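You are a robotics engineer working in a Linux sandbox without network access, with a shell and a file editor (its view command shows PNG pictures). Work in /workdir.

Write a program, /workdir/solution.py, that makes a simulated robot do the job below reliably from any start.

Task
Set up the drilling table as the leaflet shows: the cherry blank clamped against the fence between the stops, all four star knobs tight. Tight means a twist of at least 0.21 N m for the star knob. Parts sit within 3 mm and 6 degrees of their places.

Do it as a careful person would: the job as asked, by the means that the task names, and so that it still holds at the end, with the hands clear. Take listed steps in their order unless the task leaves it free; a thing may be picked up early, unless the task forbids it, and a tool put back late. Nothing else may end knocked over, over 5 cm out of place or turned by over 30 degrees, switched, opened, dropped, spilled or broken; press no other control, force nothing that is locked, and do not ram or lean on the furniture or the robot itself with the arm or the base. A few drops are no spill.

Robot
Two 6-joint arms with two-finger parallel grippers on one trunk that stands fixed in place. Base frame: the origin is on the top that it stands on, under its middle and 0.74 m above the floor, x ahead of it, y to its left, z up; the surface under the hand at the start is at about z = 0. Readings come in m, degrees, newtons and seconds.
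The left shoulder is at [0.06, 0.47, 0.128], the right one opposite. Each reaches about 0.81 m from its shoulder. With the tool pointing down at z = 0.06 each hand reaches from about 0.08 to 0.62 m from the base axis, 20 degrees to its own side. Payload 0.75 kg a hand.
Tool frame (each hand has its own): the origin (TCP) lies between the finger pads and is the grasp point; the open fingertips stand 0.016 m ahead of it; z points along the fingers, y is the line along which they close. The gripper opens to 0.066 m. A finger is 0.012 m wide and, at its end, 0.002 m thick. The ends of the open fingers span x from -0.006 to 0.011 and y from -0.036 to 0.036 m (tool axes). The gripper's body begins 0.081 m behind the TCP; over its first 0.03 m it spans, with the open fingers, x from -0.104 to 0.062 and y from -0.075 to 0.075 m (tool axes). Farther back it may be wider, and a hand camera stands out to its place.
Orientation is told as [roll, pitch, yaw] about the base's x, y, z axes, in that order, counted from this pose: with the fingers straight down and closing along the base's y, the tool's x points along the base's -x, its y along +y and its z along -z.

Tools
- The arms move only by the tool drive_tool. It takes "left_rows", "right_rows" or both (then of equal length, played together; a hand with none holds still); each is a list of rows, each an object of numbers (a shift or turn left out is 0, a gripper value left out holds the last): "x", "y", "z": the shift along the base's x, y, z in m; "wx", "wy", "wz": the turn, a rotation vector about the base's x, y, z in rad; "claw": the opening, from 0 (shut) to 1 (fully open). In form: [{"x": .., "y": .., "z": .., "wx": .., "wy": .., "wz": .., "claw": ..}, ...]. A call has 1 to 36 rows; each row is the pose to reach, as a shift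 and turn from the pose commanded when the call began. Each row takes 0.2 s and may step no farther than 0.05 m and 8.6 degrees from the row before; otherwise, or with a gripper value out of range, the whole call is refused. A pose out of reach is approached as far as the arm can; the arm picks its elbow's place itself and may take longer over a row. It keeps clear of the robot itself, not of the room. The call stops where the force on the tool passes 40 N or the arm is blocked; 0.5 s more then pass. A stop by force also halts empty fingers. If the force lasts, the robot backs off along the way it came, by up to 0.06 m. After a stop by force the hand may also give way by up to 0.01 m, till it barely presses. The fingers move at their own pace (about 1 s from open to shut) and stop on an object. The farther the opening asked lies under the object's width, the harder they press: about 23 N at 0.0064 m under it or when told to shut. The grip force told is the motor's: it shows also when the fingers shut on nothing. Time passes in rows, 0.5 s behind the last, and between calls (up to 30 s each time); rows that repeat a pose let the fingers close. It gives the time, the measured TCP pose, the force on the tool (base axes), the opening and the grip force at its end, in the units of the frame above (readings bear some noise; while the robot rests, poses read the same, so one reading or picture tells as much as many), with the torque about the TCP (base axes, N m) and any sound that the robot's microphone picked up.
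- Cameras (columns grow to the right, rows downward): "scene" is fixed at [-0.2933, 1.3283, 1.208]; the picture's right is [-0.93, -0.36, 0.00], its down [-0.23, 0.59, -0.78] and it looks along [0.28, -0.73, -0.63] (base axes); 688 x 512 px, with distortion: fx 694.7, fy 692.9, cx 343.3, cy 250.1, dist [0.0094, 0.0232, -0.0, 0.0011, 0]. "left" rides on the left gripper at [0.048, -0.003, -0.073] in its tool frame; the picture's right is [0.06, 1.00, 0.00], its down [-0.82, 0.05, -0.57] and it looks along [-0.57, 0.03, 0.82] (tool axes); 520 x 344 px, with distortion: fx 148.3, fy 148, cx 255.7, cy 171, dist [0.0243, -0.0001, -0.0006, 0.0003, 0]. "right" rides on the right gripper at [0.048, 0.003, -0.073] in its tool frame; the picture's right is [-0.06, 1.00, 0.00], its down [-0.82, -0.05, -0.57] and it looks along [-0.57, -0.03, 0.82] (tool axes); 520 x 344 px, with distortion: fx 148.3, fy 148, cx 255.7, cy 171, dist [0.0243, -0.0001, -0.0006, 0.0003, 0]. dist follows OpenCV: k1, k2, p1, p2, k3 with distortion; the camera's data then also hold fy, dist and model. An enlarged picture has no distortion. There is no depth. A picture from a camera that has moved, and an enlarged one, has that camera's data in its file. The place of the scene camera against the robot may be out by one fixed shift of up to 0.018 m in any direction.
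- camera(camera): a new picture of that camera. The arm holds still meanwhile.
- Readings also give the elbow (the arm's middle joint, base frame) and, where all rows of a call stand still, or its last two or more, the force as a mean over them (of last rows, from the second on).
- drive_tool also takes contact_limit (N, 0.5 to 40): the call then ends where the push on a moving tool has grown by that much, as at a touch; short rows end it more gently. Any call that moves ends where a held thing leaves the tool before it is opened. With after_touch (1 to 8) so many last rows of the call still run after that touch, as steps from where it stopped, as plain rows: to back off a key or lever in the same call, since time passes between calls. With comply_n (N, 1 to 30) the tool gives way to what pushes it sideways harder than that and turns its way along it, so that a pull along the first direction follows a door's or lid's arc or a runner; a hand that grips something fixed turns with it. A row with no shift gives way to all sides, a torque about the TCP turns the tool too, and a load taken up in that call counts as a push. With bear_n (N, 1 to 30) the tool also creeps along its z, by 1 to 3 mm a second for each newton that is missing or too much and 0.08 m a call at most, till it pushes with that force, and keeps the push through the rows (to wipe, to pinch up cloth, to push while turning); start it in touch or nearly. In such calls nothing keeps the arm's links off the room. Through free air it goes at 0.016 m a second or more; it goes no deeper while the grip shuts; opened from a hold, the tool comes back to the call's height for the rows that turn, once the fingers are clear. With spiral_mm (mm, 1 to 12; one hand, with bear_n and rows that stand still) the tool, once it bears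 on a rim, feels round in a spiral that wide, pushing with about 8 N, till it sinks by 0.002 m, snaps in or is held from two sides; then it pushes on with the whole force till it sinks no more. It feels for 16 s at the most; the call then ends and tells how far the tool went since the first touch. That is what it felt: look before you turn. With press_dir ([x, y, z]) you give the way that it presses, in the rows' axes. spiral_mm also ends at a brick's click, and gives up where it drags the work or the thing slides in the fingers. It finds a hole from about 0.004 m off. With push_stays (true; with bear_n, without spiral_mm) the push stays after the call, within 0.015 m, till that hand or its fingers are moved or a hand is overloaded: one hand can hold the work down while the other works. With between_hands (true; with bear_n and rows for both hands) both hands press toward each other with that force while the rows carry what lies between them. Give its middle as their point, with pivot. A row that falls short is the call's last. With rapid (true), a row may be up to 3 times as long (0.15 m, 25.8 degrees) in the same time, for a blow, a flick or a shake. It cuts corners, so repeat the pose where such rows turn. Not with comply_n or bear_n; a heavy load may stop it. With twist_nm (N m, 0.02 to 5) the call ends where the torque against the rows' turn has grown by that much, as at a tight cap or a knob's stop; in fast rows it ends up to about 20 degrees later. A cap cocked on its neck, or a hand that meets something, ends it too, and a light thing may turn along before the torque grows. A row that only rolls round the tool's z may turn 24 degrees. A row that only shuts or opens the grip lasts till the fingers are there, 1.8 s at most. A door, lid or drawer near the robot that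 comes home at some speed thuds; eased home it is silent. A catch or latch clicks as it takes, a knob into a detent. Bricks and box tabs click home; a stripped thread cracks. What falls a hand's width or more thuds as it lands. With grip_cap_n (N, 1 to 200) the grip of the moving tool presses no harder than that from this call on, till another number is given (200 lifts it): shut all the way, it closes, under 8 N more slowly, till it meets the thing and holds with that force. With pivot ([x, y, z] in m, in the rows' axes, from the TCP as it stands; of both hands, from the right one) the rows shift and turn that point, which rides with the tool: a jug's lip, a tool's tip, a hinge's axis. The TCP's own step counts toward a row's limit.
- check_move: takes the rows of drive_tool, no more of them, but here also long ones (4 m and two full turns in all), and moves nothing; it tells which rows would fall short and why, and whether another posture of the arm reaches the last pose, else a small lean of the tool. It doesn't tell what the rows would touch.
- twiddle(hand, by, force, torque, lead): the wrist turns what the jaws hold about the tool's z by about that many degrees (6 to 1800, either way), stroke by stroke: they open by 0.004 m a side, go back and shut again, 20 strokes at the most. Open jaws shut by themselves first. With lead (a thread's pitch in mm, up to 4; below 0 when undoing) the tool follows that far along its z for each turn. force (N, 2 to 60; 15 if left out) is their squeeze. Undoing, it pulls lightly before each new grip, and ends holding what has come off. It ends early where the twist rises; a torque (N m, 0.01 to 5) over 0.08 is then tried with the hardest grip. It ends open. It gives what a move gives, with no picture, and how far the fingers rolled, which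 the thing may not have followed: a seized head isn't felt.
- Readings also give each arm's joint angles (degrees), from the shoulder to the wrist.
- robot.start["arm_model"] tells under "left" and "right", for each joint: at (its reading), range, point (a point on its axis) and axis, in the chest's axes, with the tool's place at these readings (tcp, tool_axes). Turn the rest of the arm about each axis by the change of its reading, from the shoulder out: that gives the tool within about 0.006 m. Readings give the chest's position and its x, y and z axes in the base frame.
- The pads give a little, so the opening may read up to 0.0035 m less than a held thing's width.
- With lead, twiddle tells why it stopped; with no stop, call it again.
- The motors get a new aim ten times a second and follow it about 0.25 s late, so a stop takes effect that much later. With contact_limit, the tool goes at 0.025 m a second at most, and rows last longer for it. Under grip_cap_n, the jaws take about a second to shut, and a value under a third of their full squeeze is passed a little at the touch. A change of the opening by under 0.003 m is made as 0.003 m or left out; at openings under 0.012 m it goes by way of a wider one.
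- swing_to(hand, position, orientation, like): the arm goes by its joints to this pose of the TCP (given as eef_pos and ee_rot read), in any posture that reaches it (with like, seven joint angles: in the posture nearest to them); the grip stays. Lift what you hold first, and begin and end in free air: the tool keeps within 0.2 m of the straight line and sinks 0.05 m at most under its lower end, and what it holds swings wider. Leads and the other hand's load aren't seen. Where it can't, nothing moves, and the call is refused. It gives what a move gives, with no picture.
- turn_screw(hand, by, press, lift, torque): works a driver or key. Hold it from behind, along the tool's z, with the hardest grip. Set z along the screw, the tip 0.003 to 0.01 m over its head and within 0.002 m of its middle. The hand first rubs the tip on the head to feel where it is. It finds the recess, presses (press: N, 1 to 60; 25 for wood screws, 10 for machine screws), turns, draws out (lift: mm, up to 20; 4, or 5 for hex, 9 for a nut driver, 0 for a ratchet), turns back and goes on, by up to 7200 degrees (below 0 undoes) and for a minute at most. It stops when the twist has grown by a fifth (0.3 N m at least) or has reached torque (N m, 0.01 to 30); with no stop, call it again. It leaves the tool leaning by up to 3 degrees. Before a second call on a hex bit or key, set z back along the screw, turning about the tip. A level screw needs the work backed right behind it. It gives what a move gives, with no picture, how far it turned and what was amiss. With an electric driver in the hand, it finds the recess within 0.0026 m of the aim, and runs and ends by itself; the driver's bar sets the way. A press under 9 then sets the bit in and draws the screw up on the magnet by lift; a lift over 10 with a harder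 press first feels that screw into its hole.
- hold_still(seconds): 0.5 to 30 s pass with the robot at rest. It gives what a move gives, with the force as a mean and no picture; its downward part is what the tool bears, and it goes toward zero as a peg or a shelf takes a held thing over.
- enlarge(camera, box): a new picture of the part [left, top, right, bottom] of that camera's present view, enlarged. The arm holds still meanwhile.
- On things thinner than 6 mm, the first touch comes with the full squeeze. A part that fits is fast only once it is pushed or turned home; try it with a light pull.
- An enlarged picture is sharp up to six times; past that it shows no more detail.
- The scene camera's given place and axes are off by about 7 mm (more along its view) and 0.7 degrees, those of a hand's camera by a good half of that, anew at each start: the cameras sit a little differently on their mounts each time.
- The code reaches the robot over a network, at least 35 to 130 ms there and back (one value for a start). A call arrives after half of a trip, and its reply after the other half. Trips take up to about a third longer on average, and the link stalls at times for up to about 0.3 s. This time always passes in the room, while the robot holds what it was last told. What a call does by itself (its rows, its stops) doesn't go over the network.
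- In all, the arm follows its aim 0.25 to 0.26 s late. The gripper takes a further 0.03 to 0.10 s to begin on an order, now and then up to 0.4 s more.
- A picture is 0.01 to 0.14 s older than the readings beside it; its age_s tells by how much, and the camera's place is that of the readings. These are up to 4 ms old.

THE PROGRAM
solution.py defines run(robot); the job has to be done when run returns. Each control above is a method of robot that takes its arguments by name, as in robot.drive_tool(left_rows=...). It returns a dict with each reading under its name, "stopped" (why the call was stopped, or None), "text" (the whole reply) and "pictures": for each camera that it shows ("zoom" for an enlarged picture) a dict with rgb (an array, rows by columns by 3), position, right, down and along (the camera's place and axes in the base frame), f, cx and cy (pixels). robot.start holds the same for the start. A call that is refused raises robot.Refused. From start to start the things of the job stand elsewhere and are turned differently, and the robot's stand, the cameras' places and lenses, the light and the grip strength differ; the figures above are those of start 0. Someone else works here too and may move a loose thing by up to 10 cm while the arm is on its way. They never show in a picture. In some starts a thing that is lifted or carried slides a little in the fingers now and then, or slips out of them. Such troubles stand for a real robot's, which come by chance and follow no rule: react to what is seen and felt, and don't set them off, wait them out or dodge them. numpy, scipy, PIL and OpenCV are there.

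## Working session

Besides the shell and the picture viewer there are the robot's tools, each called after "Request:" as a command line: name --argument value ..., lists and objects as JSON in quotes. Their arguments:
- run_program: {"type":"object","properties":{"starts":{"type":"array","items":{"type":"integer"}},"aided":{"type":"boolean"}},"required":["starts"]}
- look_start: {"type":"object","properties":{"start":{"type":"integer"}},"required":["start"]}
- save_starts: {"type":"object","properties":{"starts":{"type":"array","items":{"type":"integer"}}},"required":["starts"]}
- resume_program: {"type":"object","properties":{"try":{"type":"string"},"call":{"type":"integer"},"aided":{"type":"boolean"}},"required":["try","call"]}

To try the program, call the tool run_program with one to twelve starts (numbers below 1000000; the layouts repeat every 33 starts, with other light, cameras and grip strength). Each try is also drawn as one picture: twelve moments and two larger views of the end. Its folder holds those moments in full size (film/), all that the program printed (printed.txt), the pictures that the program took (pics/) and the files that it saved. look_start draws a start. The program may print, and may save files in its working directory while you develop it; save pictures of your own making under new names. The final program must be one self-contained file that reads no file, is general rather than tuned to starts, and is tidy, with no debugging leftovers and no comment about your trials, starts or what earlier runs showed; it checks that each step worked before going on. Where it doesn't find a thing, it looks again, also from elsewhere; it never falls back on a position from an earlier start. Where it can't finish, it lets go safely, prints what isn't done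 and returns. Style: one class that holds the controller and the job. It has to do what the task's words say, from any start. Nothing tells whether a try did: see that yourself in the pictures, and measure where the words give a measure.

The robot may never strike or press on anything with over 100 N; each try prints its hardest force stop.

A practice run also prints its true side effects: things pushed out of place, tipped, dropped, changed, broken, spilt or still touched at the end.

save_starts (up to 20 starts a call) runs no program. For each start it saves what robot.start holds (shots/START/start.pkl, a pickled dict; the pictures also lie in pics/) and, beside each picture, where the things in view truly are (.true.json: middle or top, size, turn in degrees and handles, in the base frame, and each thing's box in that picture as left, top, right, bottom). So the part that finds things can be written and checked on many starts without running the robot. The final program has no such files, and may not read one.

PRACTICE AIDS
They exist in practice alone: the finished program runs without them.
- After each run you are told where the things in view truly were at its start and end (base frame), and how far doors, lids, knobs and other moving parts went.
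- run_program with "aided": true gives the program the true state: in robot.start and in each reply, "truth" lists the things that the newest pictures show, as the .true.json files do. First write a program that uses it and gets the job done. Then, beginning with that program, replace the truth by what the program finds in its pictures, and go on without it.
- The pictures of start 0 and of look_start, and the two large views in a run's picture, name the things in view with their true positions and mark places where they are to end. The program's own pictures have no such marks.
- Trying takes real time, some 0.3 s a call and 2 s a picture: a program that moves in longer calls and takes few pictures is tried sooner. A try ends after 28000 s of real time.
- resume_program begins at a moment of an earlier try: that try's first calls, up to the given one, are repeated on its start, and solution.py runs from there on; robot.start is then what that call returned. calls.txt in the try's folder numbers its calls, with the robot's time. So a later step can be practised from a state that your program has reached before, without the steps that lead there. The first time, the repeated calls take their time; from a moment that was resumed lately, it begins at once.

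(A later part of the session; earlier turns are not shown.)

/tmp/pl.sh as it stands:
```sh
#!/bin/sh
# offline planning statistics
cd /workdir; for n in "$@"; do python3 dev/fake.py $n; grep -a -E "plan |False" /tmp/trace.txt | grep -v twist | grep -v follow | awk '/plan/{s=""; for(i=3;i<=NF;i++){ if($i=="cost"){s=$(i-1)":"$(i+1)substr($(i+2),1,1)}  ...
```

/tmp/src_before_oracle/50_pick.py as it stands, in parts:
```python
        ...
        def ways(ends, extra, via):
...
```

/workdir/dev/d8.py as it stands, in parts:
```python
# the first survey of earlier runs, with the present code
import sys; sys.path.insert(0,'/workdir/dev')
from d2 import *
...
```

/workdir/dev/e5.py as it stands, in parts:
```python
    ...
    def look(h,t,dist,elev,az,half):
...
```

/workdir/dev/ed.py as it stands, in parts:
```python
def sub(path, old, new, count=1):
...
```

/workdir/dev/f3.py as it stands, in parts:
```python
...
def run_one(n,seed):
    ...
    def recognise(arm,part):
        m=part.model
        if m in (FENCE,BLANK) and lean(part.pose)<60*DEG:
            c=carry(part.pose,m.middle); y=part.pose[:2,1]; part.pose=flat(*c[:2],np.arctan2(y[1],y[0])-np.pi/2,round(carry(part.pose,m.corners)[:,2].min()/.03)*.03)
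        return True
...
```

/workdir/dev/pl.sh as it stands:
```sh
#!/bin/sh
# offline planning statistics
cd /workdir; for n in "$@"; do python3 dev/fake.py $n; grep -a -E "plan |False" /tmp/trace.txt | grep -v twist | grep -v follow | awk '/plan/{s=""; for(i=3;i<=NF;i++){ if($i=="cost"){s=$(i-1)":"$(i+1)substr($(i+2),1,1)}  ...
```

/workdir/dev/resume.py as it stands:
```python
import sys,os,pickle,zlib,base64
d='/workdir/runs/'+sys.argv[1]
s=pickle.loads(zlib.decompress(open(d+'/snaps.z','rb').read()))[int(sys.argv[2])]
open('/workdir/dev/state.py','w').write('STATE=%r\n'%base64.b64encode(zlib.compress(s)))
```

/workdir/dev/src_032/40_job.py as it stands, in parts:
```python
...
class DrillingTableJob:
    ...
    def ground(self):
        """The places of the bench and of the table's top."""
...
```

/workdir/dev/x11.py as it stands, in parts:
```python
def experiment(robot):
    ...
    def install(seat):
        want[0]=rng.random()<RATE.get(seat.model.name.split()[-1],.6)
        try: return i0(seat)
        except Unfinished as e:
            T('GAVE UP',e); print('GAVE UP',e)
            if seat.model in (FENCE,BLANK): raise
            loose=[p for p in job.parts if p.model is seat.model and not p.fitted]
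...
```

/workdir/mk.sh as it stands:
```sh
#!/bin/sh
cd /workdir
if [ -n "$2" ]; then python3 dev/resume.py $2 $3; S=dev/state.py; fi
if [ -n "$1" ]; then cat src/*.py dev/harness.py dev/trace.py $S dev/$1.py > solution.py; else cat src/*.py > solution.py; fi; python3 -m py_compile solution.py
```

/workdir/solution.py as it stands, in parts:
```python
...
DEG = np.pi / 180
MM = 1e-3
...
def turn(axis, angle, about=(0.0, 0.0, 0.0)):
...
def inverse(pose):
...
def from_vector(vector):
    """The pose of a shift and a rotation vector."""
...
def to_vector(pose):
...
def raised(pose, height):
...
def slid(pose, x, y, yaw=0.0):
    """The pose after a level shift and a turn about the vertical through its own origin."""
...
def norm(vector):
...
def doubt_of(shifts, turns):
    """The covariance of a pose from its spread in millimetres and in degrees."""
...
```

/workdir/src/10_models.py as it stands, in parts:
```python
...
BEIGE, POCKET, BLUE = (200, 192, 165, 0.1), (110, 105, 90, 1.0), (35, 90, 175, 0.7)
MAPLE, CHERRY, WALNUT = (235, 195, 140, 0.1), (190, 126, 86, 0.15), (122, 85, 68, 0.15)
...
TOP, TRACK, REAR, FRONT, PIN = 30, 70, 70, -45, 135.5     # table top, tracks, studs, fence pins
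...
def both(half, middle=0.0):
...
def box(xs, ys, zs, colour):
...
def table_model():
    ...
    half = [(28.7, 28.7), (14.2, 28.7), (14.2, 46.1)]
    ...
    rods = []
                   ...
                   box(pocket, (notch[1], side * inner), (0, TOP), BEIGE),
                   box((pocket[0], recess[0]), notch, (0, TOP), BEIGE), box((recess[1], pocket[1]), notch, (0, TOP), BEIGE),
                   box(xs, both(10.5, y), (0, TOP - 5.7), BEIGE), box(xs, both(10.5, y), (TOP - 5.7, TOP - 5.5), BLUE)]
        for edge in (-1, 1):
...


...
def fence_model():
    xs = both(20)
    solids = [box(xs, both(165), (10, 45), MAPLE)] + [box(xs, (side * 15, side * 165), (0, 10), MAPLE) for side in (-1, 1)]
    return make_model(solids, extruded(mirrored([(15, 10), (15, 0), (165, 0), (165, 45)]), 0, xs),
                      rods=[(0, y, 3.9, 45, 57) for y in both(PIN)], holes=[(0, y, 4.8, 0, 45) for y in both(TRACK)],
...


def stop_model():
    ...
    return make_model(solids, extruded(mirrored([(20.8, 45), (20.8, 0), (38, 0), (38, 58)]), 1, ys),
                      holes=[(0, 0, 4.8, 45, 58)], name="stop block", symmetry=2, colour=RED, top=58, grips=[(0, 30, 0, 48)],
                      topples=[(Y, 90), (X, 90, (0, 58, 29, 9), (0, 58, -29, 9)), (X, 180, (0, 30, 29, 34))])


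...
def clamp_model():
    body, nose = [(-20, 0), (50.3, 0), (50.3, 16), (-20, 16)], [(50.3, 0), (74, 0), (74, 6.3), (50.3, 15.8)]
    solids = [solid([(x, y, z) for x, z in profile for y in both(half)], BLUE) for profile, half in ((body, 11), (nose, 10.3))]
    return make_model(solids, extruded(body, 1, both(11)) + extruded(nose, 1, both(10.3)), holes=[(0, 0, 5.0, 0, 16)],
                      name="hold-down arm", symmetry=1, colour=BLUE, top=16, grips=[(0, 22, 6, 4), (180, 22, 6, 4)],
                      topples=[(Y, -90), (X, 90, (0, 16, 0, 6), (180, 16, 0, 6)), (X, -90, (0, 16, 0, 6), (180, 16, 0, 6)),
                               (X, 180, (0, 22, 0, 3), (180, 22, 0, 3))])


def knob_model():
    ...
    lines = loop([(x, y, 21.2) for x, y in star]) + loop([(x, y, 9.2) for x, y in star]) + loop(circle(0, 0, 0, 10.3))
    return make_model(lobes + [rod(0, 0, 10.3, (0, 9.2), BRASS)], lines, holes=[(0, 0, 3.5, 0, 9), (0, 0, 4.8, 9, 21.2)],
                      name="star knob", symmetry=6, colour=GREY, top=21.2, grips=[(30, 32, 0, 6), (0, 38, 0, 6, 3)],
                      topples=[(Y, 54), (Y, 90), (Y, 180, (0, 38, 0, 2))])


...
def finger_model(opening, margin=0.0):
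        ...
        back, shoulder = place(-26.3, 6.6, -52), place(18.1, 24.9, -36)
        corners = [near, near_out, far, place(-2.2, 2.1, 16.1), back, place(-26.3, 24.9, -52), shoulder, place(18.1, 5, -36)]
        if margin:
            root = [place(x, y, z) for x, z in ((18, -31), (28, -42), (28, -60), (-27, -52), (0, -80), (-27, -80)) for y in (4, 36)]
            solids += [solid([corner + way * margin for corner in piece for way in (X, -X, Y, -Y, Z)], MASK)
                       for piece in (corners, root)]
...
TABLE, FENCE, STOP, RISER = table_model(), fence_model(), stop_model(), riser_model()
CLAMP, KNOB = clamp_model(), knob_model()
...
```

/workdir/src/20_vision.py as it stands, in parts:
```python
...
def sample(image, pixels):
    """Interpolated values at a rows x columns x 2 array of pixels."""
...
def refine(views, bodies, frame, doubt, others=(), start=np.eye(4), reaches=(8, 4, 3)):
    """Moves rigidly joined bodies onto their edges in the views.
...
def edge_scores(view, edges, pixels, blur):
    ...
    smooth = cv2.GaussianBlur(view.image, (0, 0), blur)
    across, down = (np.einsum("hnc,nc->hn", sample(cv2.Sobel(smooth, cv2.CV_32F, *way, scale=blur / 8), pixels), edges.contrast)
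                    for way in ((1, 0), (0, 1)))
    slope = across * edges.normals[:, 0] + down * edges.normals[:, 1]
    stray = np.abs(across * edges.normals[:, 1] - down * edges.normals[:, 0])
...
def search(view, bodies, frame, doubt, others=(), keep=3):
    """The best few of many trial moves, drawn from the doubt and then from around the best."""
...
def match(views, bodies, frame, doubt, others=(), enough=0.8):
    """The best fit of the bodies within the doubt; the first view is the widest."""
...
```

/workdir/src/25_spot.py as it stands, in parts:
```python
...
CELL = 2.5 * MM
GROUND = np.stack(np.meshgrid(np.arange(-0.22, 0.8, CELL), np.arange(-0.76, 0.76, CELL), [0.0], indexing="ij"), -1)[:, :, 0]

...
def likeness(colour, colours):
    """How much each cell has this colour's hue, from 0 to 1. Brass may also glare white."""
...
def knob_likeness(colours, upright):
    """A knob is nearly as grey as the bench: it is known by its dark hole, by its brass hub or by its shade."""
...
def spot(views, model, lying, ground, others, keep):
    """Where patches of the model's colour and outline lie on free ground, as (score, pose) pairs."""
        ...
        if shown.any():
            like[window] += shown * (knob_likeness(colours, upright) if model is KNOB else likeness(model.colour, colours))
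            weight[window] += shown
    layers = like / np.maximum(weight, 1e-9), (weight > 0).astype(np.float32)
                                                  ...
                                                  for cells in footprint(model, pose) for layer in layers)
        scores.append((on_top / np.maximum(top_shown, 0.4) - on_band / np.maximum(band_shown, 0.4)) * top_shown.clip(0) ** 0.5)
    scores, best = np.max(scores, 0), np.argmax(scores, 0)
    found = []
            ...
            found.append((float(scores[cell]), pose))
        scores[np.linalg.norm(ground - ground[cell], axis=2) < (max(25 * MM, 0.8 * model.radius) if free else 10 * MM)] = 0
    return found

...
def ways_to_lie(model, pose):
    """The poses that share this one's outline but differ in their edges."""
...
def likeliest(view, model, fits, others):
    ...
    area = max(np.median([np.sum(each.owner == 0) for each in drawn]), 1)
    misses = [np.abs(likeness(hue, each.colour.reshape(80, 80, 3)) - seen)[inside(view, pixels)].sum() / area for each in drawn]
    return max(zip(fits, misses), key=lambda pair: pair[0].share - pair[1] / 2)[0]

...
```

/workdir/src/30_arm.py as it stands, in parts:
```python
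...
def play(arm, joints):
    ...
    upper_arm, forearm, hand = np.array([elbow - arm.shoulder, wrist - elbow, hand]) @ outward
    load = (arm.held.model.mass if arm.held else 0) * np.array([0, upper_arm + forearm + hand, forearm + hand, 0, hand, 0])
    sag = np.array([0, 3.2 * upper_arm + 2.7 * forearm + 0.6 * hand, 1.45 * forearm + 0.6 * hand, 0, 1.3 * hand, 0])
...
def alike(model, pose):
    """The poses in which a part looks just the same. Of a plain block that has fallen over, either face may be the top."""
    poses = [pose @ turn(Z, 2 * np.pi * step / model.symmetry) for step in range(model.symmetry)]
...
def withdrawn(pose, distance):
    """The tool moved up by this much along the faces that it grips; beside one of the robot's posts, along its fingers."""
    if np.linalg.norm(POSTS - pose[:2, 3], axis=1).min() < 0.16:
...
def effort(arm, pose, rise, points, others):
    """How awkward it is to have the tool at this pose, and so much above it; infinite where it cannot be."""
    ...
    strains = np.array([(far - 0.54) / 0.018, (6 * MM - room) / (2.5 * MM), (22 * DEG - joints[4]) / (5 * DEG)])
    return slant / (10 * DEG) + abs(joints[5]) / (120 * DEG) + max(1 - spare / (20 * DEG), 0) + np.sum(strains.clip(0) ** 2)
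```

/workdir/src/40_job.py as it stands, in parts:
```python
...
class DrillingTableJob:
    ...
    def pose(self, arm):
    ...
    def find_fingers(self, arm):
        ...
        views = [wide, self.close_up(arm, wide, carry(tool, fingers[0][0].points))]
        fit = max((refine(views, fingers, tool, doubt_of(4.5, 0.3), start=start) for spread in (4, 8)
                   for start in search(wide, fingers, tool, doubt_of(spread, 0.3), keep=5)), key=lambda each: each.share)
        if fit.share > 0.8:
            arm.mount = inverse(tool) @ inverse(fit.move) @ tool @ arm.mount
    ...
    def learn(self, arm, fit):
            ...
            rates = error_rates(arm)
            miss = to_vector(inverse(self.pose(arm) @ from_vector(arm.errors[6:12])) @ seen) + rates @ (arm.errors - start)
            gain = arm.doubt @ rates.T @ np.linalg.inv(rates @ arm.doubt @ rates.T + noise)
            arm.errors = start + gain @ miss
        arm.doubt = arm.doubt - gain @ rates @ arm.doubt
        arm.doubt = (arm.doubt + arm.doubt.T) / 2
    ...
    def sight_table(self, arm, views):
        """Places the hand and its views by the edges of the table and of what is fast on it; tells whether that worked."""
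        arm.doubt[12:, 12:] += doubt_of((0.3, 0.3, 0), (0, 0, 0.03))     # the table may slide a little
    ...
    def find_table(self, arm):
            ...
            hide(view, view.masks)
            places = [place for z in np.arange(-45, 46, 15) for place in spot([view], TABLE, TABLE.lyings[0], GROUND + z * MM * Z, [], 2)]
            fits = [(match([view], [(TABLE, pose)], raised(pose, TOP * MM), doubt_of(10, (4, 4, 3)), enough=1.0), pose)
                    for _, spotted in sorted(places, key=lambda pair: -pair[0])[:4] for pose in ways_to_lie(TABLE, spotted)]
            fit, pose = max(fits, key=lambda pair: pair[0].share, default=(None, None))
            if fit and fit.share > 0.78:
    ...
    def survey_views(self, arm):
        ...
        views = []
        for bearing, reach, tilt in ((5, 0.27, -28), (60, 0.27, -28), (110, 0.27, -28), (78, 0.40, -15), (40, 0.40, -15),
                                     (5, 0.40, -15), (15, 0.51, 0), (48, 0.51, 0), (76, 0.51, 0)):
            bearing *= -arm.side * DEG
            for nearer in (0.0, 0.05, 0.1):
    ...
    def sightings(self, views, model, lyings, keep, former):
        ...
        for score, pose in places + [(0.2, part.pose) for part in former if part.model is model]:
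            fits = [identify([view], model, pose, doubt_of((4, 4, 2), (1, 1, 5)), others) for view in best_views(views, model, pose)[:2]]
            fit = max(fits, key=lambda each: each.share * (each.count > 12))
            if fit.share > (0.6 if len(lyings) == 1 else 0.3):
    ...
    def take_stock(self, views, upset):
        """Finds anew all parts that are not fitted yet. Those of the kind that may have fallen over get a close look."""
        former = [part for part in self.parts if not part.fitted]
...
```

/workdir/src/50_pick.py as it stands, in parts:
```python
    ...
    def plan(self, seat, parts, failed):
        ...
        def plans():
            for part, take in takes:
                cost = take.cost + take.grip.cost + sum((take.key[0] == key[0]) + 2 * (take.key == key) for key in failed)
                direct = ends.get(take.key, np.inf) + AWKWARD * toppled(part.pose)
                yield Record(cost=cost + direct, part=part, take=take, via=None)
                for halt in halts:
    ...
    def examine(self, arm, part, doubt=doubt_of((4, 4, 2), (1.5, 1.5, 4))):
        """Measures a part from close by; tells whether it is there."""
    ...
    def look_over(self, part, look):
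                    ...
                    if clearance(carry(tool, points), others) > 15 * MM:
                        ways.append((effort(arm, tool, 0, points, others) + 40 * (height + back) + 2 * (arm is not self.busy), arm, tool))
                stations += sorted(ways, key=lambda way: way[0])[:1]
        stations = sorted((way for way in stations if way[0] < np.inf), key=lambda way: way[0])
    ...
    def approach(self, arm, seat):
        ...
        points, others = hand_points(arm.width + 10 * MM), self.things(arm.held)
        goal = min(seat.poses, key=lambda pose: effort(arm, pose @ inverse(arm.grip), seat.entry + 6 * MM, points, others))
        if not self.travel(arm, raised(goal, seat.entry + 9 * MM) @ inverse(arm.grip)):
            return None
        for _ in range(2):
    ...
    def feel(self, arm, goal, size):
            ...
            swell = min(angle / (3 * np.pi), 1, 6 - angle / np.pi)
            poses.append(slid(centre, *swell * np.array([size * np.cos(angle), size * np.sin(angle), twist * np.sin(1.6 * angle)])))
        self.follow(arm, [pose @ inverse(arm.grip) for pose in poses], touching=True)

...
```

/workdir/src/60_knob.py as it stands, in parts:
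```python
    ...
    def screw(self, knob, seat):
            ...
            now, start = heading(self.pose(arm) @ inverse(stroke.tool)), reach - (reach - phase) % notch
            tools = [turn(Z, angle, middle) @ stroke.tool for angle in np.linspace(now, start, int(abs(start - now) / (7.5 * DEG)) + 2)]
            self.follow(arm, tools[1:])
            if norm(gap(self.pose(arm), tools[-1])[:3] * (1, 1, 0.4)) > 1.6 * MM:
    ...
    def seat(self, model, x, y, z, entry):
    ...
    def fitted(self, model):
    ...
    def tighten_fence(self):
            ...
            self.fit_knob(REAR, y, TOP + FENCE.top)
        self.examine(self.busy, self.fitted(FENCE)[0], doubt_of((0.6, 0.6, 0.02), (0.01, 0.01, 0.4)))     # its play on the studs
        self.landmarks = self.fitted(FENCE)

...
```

```bash
cd /workdir; cat > /tmp/e.py <<'EOF'
import sys,re,glob; sys.path.insert(0,'/workdir/dev')
from ed import *
M='10_models.py'
sub(M,'''BEIGE), box((recess[1], pocket[1]), notch''','''BEIGE),
                   box((recess[1], pocket[1]), notch''')
sub(M,'''(10, 45), MAPLE)] + [box(''','''(10, 45), MAPLE)]
    solids += [box(''')
sub(M,'''top=58, grips=[(0, 30, 0, 48)],''','''top=58,
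                      grips=[(0, 30, 0, 48)],''')
sub(M,'''both(half)], BLUE) for profile,''','''both(half)], BLUE)
              for profile,''')
sub(M,'''(180, 16, 0, 6)), (X, -90, (0, 16, 0, 6), (180, 16, 0, 6)),
                               (X, 180,''','''(180, 16, 0, 6)),
                               (X, -90, (0, 16, 0, 6), (180, 16, 0, 6)), (X, 180,''')
sub(M,'''BRASS)], lines, holes=[(0, 0, 3.5, 0, 9), (0, 0, 4.8, 9, 21.2)],
''','''BRASS)], lines,
                      holes=[(0, 0, 3.5, 0, 9), (0, 0, 4.8, 9, 21.2)],
''')
sub(M,'''back, place(-26.3, 24.9, -52), shoulder,''','''back, place(-26.3, 24.9, -52),
                   shoulder,''')
sub(M,'''            root = [place(x, y, z) for x, z in ((18, -31), (28, -42), (28, -60), (-27, -52), (0, -80), (-27, -80)) for y in (4, 36)]''',
'''            root = [place(x, y, z) for x, z in ((18, -31), (28, -42), (28, -60), (-27, -52), (0, -80), (-27, -80))
                    for y in (4, 36)]''')
sub('20_vision.py','''    across, down = (np.einsum("hnc,nc->hn", sample(cv2.Sobel(smooth, cv2.CV_32F, *way, scale=blur / 8), pixels), edges.contrast)
                    for way in ((1, 0), (0, 1)))
''','''    gradients = [cv2.Sobel(smooth, cv2.CV_32F, *way, scale=blur / 8) for way in ((1, 0), (0, 1))]
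    across, down = (np.einsum("hnc,nc->hn", sample(gradient, pixels), edges.contrast) for gradient in gradients)
''')
S='25_spot.py'
sub(S,'''GROUND = np.stack(np.meshgrid(np.arange(-0.22, 0.8, CELL), np.arange(-0.76, 0.76, CELL), [0.0], indexing="ij"), -1)[:, :, 0]''',
'''GROUND = np.moveaxis(np.mgrid[-0.22:0.8:CELL, -0.76:0.76:CELL, 0:1], 0, -1)[:, :, 0]     # the bench, cell by cell''')
sub(S,'''            like[window] += shown * (knob_likeness(colours, upright) if model is KNOB else likeness(model.colour, colours))
''','''            agreement = knob_likeness(colours, upright) if model is KNOB else likeness(model.colour, colours)
            like[window] += shown * agreement
''')
sub(S,'''        scores.append((on_top / np.maximum(top_shown, 0.4) - on_band / np.maximum(band_shown, 0.4)) * top_shown.clip(0) ** 0.5)
''','''        contrast = on_top / np.maximum(top_shown, 0.4) - on_band / np.maximum(band_shown, 0.4)
        scores.append(contrast * top_shown.clip(0) ** 0.5)
''')
sub(S,'''        scores[np.linalg.norm(ground - ground[cell], axis=2) < (max(25 * MM, 0.8 * model.radius) if free else 10 * MM)] = 0
''','''        radius = max(25 * MM, 0.8 * model.radius) if free else 10 * MM
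        scores[np.linalg.norm(ground - ground[cell], axis=2) < radius] = 0
''')
sub(S,'''.sum() / area for each in drawn]''','''.sum() / area
              for each in drawn]''')
A='30_arm.py'
sub(A,'''    load = (arm.held.model.mass if arm.held else 0) * np.array(''','''    mass = arm.held.model.mass if arm.held else 0
    load = mass * np.array(''')
sub(A,'''"""The poses in which a part looks just the same. Of a plain block that has fallen over, either face may be the top."""''',
'''"""The poses in which a part looks just the same. Either face of a plain block on its edge may be its top."""''')
sub(A,'''"""The tool moved up by this much along the faces that it grips; beside one of the robot's posts, along its fingers."""''',
'''"""The tool moved up by this much along the faces that it grips; beside the robot's posts, along its fingers."""''')
sub(A,'''    return slant / (10 * DEG) + abs(joints[5]) / (120 * DEG) + max(1 - spare / (20 * DEG), 0) + np.sum(strains.clip(0) ** 2)''',
'''    posture = slant / (10 * DEG) + abs(joints[5]) / (120 * DEG) + max(1 - spare / (20 * DEG), 0)
    return posture + np.sum(strains.clip(0) ** 2)''')
J='40_job.py'
sub(J,'''        fit = max((refine(views, fingers, tool, doubt_of(4.5, 0.3), start=start) for spread in (4, 8)
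                   for start in search(wide, fingers, tool, doubt_of(spread, 0.3), keep=5)), key=lambda each: each.share)
''','''        starts = [start for spread in (4, 8) for start in search(wide, fingers, tool, doubt_of(spread, 0.3), keep=5)]
        fit = max((refine(views, fingers, tool, doubt_of(4.5, 0.3), start=start) for start in starts),
                  key=lambda each: each.share)
''')
sub(J,'''            miss = to_vector(inverse(self.pose(arm) @ from_vector(arm.errors[6:12])) @ seen) + rates @ (arm.errors - start)
''','''            miss = to_vector(inverse(self.pose(arm) @ from_vector(arm.errors[6:12])) @ seen)
''')
sub(J,'''            arm.errors = start + gain @ miss
''','''            arm.errors = start + gain @ (miss + rates @ (arm.errors - start))
''')
sub(J,'''"""Places the hand and its views by the edges of the table and of what is fast on it; tells whether that worked."""''',
'''"""Places the hand and its views by the table and by what is fast on it; tells whether that worked."""''')
sub(J,'''np.arange(-45, 46, 15) for place in spot(''','''np.arange(-45, 46, 15)
                      for place in spot(''')
sub(J,'''            fits = [(match([view], [(TABLE, pose)], raised(pose, TOP * MM), doubt_of(10, (4, 4, 3)), enough=1.0), pose)
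                    for _, spotted in sorted(places, key=lambda pair: -pair[0])[:4] for pose in ways_to_lie(TABLE, spotted)]
''','''            places.sort(key=lambda pair: -pair[0])
            fits = [(match([view], [(TABLE, pose)], raised(pose, TOP * MM), doubt_of(10, (4, 4, 3)), enough=1.0), pose)
                    for _, spotted in places[:4] for pose in ways_to_lie(TABLE, spotted)]
''')
sub(J,'''(110, 0.27, -28), (78, 0.40, -15), (40, 0.40, -15),
                                     (5, 0.40, -15), (15, 0.51, 0),''','''(110, 0.27, -28),
                                     (78, 0.40, -15), (40, 0.40, -15), (5, 0.40, -15),
                                     (15, 0.51, 0),''')
sub(J,'''(1, 1, 5)), others) for view in best_views''','''(1, 1, 5)), others)
                    for view in best_views''')
sub(J,'''"""Finds anew all parts that are not fitted yet. Those of the kind that may have fallen over get a close look."""''',
'''"""Finds anew all parts that are not fitted yet; those of the kind that may have fallen get a close look."""''')
P='50_pick.py'
sub(P,'''                cost = take.cost + take.grip.cost + sum((take.key[0] == key[0]) + 2 * (take.key == key) for key in failed)
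''','''                cost = take.cost + take.grip.cost
                cost += sum((take.key[0] == key[0]) + 2 * (take.key == key) for key in failed)
''')
sub(P,'''                        ways.append((effort(arm, tool, 0, points, others) + 40 * (height + back) + 2 * (arm is not self.busy), arm, tool))
''','''                        cost = effort(arm, tool, 0, points, others) + 40 * (height + back) + 2 * (arm is not self.busy)
                        ways.append((cost, arm, tool))
''')
sub(P,'''        goal = min(seat.poses, key=lambda pose: effort(arm, pose @ inverse(arm.grip), seat.entry + 6 * MM, points, others))
''','''        goal = min(seat.poses,
                   key=lambda pose: effort(arm, pose @ inverse(arm.grip), seat.entry + 6 * MM, points, others))
''')
sub(P,'''            poses.append(slid(centre, *swell * np.array([size * np.cos(angle), size * np.sin(angle), twist * np.sin(1.6 * angle)])))
''','''            sway = np.array([size * np.cos(angle), size * np.sin(angle), twist * np.sin(1.6 * angle)])
            poses.append(slid(centre, *swell * sway))
''')
K='60_knob.py'
sub(K,'''            tools = [turn(Z, angle, middle) @ stroke.tool for angle in np.linspace(now, start, int(abs(start - now) / (7.5 * DEG)) + 2)]
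''','''            angles = np.linspace(now, start, int(abs(start - now) / (7.5 * DEG)) + 2)
            tools = [turn(Z, angle, middle) @ stroke.tool for angle in angles]
''')
sub(K,'''        self.examine(self.busy, self.fitted(FENCE)[0], doubt_of((0.6, 0.6, 0.02), (0.01, 0.01, 0.4)))     # its play on the studs
''','''        play_on_studs = doubt_of((0.6, 0.6, 0.02), (0.01, 0.01, 0.4))
        self.examine(self.busy, self.fitted(FENCE)[0], play_on_studs)
''')
EOF
python3 /tmp/e.py; awk 'length>120 {print FILENAME":"FNR": "$0}' src/*; ./mk.sh; python3 - <<'EOF'
import numpy as np
CELL=2.5e-3
a=np.stack(np.meshgrid(np.arange(-0.22, 0.8, CELL), np.arange(-0.76, 0.76, CELL), [0.0], indexing="ij"), -1)[:, :, 0]
b=np.moveaxis(np.mgrid[-0.22:0.8:CELL, -0.76:0.76:CELL, 0:1], 0, -1)[:, :, 0]
print(a.shape,b.shape,b.dtype,np.abs(a-b).max() if a.shape==b.shape else None,b.flags['C_CONTIGUOUS'])
EOF
python3 -m pyflakes solution.py 2>&1 | head; cat dev/d8.py
```

```text
(408, 608, 3) (408, 608, 3) float64 3.241851231905457e-14 False
python3.13: No module named pyflakes
# the first survey of earlier runs, with the present code
import sys; sys.path.insert(0,'/workdir/dev')
from d2 import *
for run in sys.argv[1:]:
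    d='/workdir/runs/'+run
    try: log,F=files(d)
    except Exception as e: print(run,e); continue
    L=[l for l in open(d+'/trace.txt',errors='ignore') if l.startswith('survey')]
    n0,n1=map(int,L[0].split()[1].split('-'))
    views=[view_at(run,log,F,n) for n in range(n0,n1+1) if log[n][0]=='camera']
    job=old_state(run,n1); old=job.parts; job.parts=[]; t=time.time(); job.take_stock(views,None); s=''
    for p in old:
        ds=[(norm((carry(p.pose,p.model.middle)-carry(q.pose,q.model.middle))[:2])/MM,abs(wrap(heading(p.pose)-heading(q.pose),2*np.pi/p.model.symmetry))/DEG) for q in job.parts if q.model is p.model]
        m=min(ds,default=(99,99))
        if m[0]>2.5 or m[1]>3: s+=' %s %.0f %.0f'%(p.model.name,*m)
    print(run,len(old),len(job.parts),'%.0fs'%(time.time()-t),s,flush=True)
```

```bash
cd /workdir; sed -i 's/np.moveaxis(np.mgrid\[-0.22:0.8:CELL, -0.76:0.76:CELL, 0:1\], 0, -1)/np.stack(np.mgrid[-0.22:0.8:CELL, -0.76:0.76:CELL, 0:1], -1)/' src/25_spot.py; grep -n "^GROUND" src/25_spot.py; (python3 dev/d8.py 030_start39 030_start63 032_start0 2>&1 | tail -5) & sh dev/pl.sh 9 18 22 24 26 29 2>&1 | tail -20; wait
```

```text
6:GROUND = np.stack(np.mgrid[-0.22:0.8:CELL, -0.76:0.76:CELL, 0:1], -1)[:, :, 0]     # the bench, cell by cell
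ValueError: The truth value of an array with more than one element is ambiguous. Use a.any() or a.all()

Traceback (most recent call last):
  File "/workdir/dev/fake.py", line 62, in <module>
    f,job=make(n); t=time.process_time(); n0=len(job.parts)
          ~~~~^^^
  File "/workdir/dev/fake.py", line 48, in make
    m=NAMES[t['name']]; yaw+=np.pi/2*(m in(FENCE,BLANK))
                                      ^^^^^^^^^^^^^^^^^
ValueError: The truth value of an array with more than one element is ambiguous. Use a.any() or a.all()

Traceback (most recent call last):
  File "/workdir/dev/fake.py", line 62, in <module>
    f,job=make(n); t=time.process_time(); n0=len(job.parts)
          ~~~~^^^
  File "/workdir/dev/fake.py", line 48, in make
    m=NAMES[t['name']]; yaw+=np.pi/2*(m in(FENCE,BLANK))
                                      ^^^^^^^^^^^^^^^^^
ValueError: The truth value of an array with more than one element is ambiguous. Use a.any() or a.all()

030_start39 14 14 22s  walnut riser 4 0
030_start63 14 14 22s  star knob 0 4
032_start0 14 14 21s 
```

```bash
cd /workdir; ./mk.sh; cat > dev/lint.py <<'EOF'
import ast,collections,builtins
s=open('/workdir/solution.py').read(); t=ast.parse(s)
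import sys
if len(sys.argv)>1:
  for n in ast.walk(t):
    if isinstance(n,ast.Compare) and any(isinstance(o,(ast.In,ast.NotIn,ast.Eq,ast.NotEq)) for o in n.ops): print(n.lineno,ast.unparse(n))
    if isinstance(n,ast.Call) and (getattr(n.func,'id','') in('sorted','max','min') and len(n.args)==1 or getattr(n.func,'attr','')=='sort') and not any(k.arg=='key' for k in n.keywords): print(n.lineno,ast.unparse(n)[:100])
used=collections.Counter([n.id for n in ast.walk(t) if isinstance(n,ast.Name) and isinstance(n.ctx,ast.Load)]+[n.attr for n in ast.walk(t) if isinstance(n,ast.Attribute)])
stored={n.id for n in ast.walk(t) if isinstance(n,ast.Name) and isinstance(n.ctx,ast.Store)}|{n.name for n in ast.walk(t) if isinstance(n,(ast.FunctionDef,ast.ClassDef))}|{n.arg for n in ast.walk(t) if isinstance(n,ast.arg)}|{(a.asname or a.name) for n in ast.walk(t) if isinstance(n,(ast.Import,ast.ImportFrom)) for a in n.names}|{n.name for n in ast.walk(t) if isinstance(n,ast.ExceptHandler)}
print('unused',[n for n in stored if not used[n]])
print('undefined',{n.id for n in ast.walk(t) if isinstance(n,ast.Name) and n.id not in stored and not hasattr(builtins,n.id)})
for f in ast.walk(t):
    if isinstance(f,ast.FunctionDef):
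        L={n.id for n in ast.walk(f) if isinstance(n,ast.Name) and isinstance(n.ctx,ast.Load)}
        S={n.id for n in ast.walk(f) if isinstance(n,ast.Name) and isinstance(n.ctx,ast.Store)}|{a.arg for a in f.args.args}
        u=S-L-{'_','self'}
        if u: print(f.name,u)
print(len(s.splitlines()),'lines; longest',max(map(len,s.splitlines())))
EOF
python3 dev/lint.py 1; sed -i 's/(m in(FENCE,BLANK))/among(m,(FENCE,BLANK))/' dev/fake.py; sed -i 's/if m in (FENCE,BLANK)/if among(m,(FENCE,BLANK))/' dev/f3.py; sed -i 's/if seat.model in (FENCE,BLANK)/if among(seat.model,(FENCE,BLANK))/' dev/x11.py;  sh dev/pl.sh 9 18 22 24 26 29 2>&1 | tail -20
```

```text
343 'dist' in picture
625 outside == 0
846 count == 1
913 len(model.solids) == 1
1016 'twist_nm' in options
1349 len(parts) == 1
1676 cost == np.inf
395 rate == 0
701 each.owner == 0
1011 'fall short' in key
1057 min(room)
1264 len(lyings) == 1
1328 min((rests[key] + ahead[key] for key in rests if key in ahead), default=np.inf)
999 'out of reach' in key
1606 swing % 30 == 0
1672 max((effort(arm, pose, 25 * MM, points, others) for pose in poses))
1356 take.key[0] == key[0]
1328 key in ahead
1356 take.key == key
unused ['_', '__init__']
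undefined set()
1807 lines; longest 120
The drilling table is set up.
9 13 16 calls 652 time 1909 cpu 35
insert:16.4l/12* insert:6.0r/6 fence:9.3r/30 knob:2.7r/6 knob:10.3r/36 block:11.1l/6* block:3.2r/0 block:10.7l/12 blank:10.5l/0* blank:3.9r/6 riser:1.2r/0 riser:7.7r/18 arm:0.7r/0 arm:12.3r/36 knob:0.1r/0 knob:5.1r/18 
The drilling table is set up.
18 13 16 calls 638 time 1866 cpu 50
insert:2.9l/0 fence:8.0l/24 knob:8.0r/24 knob:7.8r/0* knob:1.7l/6 block:19.0l/0* block:12.2r/18 block:7.5l/6 blank:2.4l/0 riser:3.6r/6 riser:5.9l/12 arm:6.8r/18 arm:8.1r/0* arm:1.4l/0 knob:2.5r/6 knob:11.8r/42 
The drilling table is set up.
22 13 16 calls 640 time 1876 cpu 53
insert:2.8l/0 fence:8.0l/24 knob:8.0r/24 knob:7.9r/0* knob:1.7l/6 block:18.5l/0* block:12.2r/18 block:3.4l/0 blank:2.2l/0 riser:4.2r/12 riser:7.4r/0* riser:1.1l/0 arm:7.0r/18 arm:10.2l/6 knob:2.6r/6 knob:11.8r/42 
The drilling table is set up.
24 13 16 calls 656 time 1911 cpu 50
insert:2.9l/0 fence:8.1l/24 knob:8.1r/24 knob:7.8r/0* knob:1.7l/6 block:18.4l/0* block:12.2r/18 block:3.2l/0 blank:2.3l/0 riser:4.0r/6 riser:1.8l/0 arm:6.9r/18 arm:7.8r/0* arm:1.4l/0 knob:2.5r/6 knob:11.9r/42 
The drilling table is set up.
26 13 17 calls 666 time 1960 cpu 40
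insert:16.3l/12* insert:6.1r/6 fence:9.4r/30 knob:2.7r/6 knob:10.2r/36 block:11.0l/6* block:3.2r/0 block:14.6l/18 blank:10.5l/0* blank:3.9r/6 riser:0.9r/0 riser:2.4l/6 arm:1.7r/0 arm:14.7r/6* arm:4.9l/12 knob:0.1r/0 knob:5.6r/18 
The drilling table is set up.
29 13 16 calls 649 time 1895 cpu 33
insert:16.2l/12* insert:6.0r/6 fence:9.4r/30 knob:2.7r/6 knob:10.2r/36 block:10.9l/6* block:3.2r/0 block:10.4l/12 blank:10.5l/0* blank:3.9r/6 riser:0.5r/0 riser:6.9r/18 arm:0.9r/0 arm:12.0r/36 knob:0.2r/0 knob:4.9r/18 
```

```bash
cd /workdir; ./mk.sh x8; rm -rf dev/src_033; cp -r src dev/src_033; df -h /workdir | tail -1; du -sh runs
```

```text
/dev/vda        252G  6.1G   76G   8% /
4.2G	runs
```

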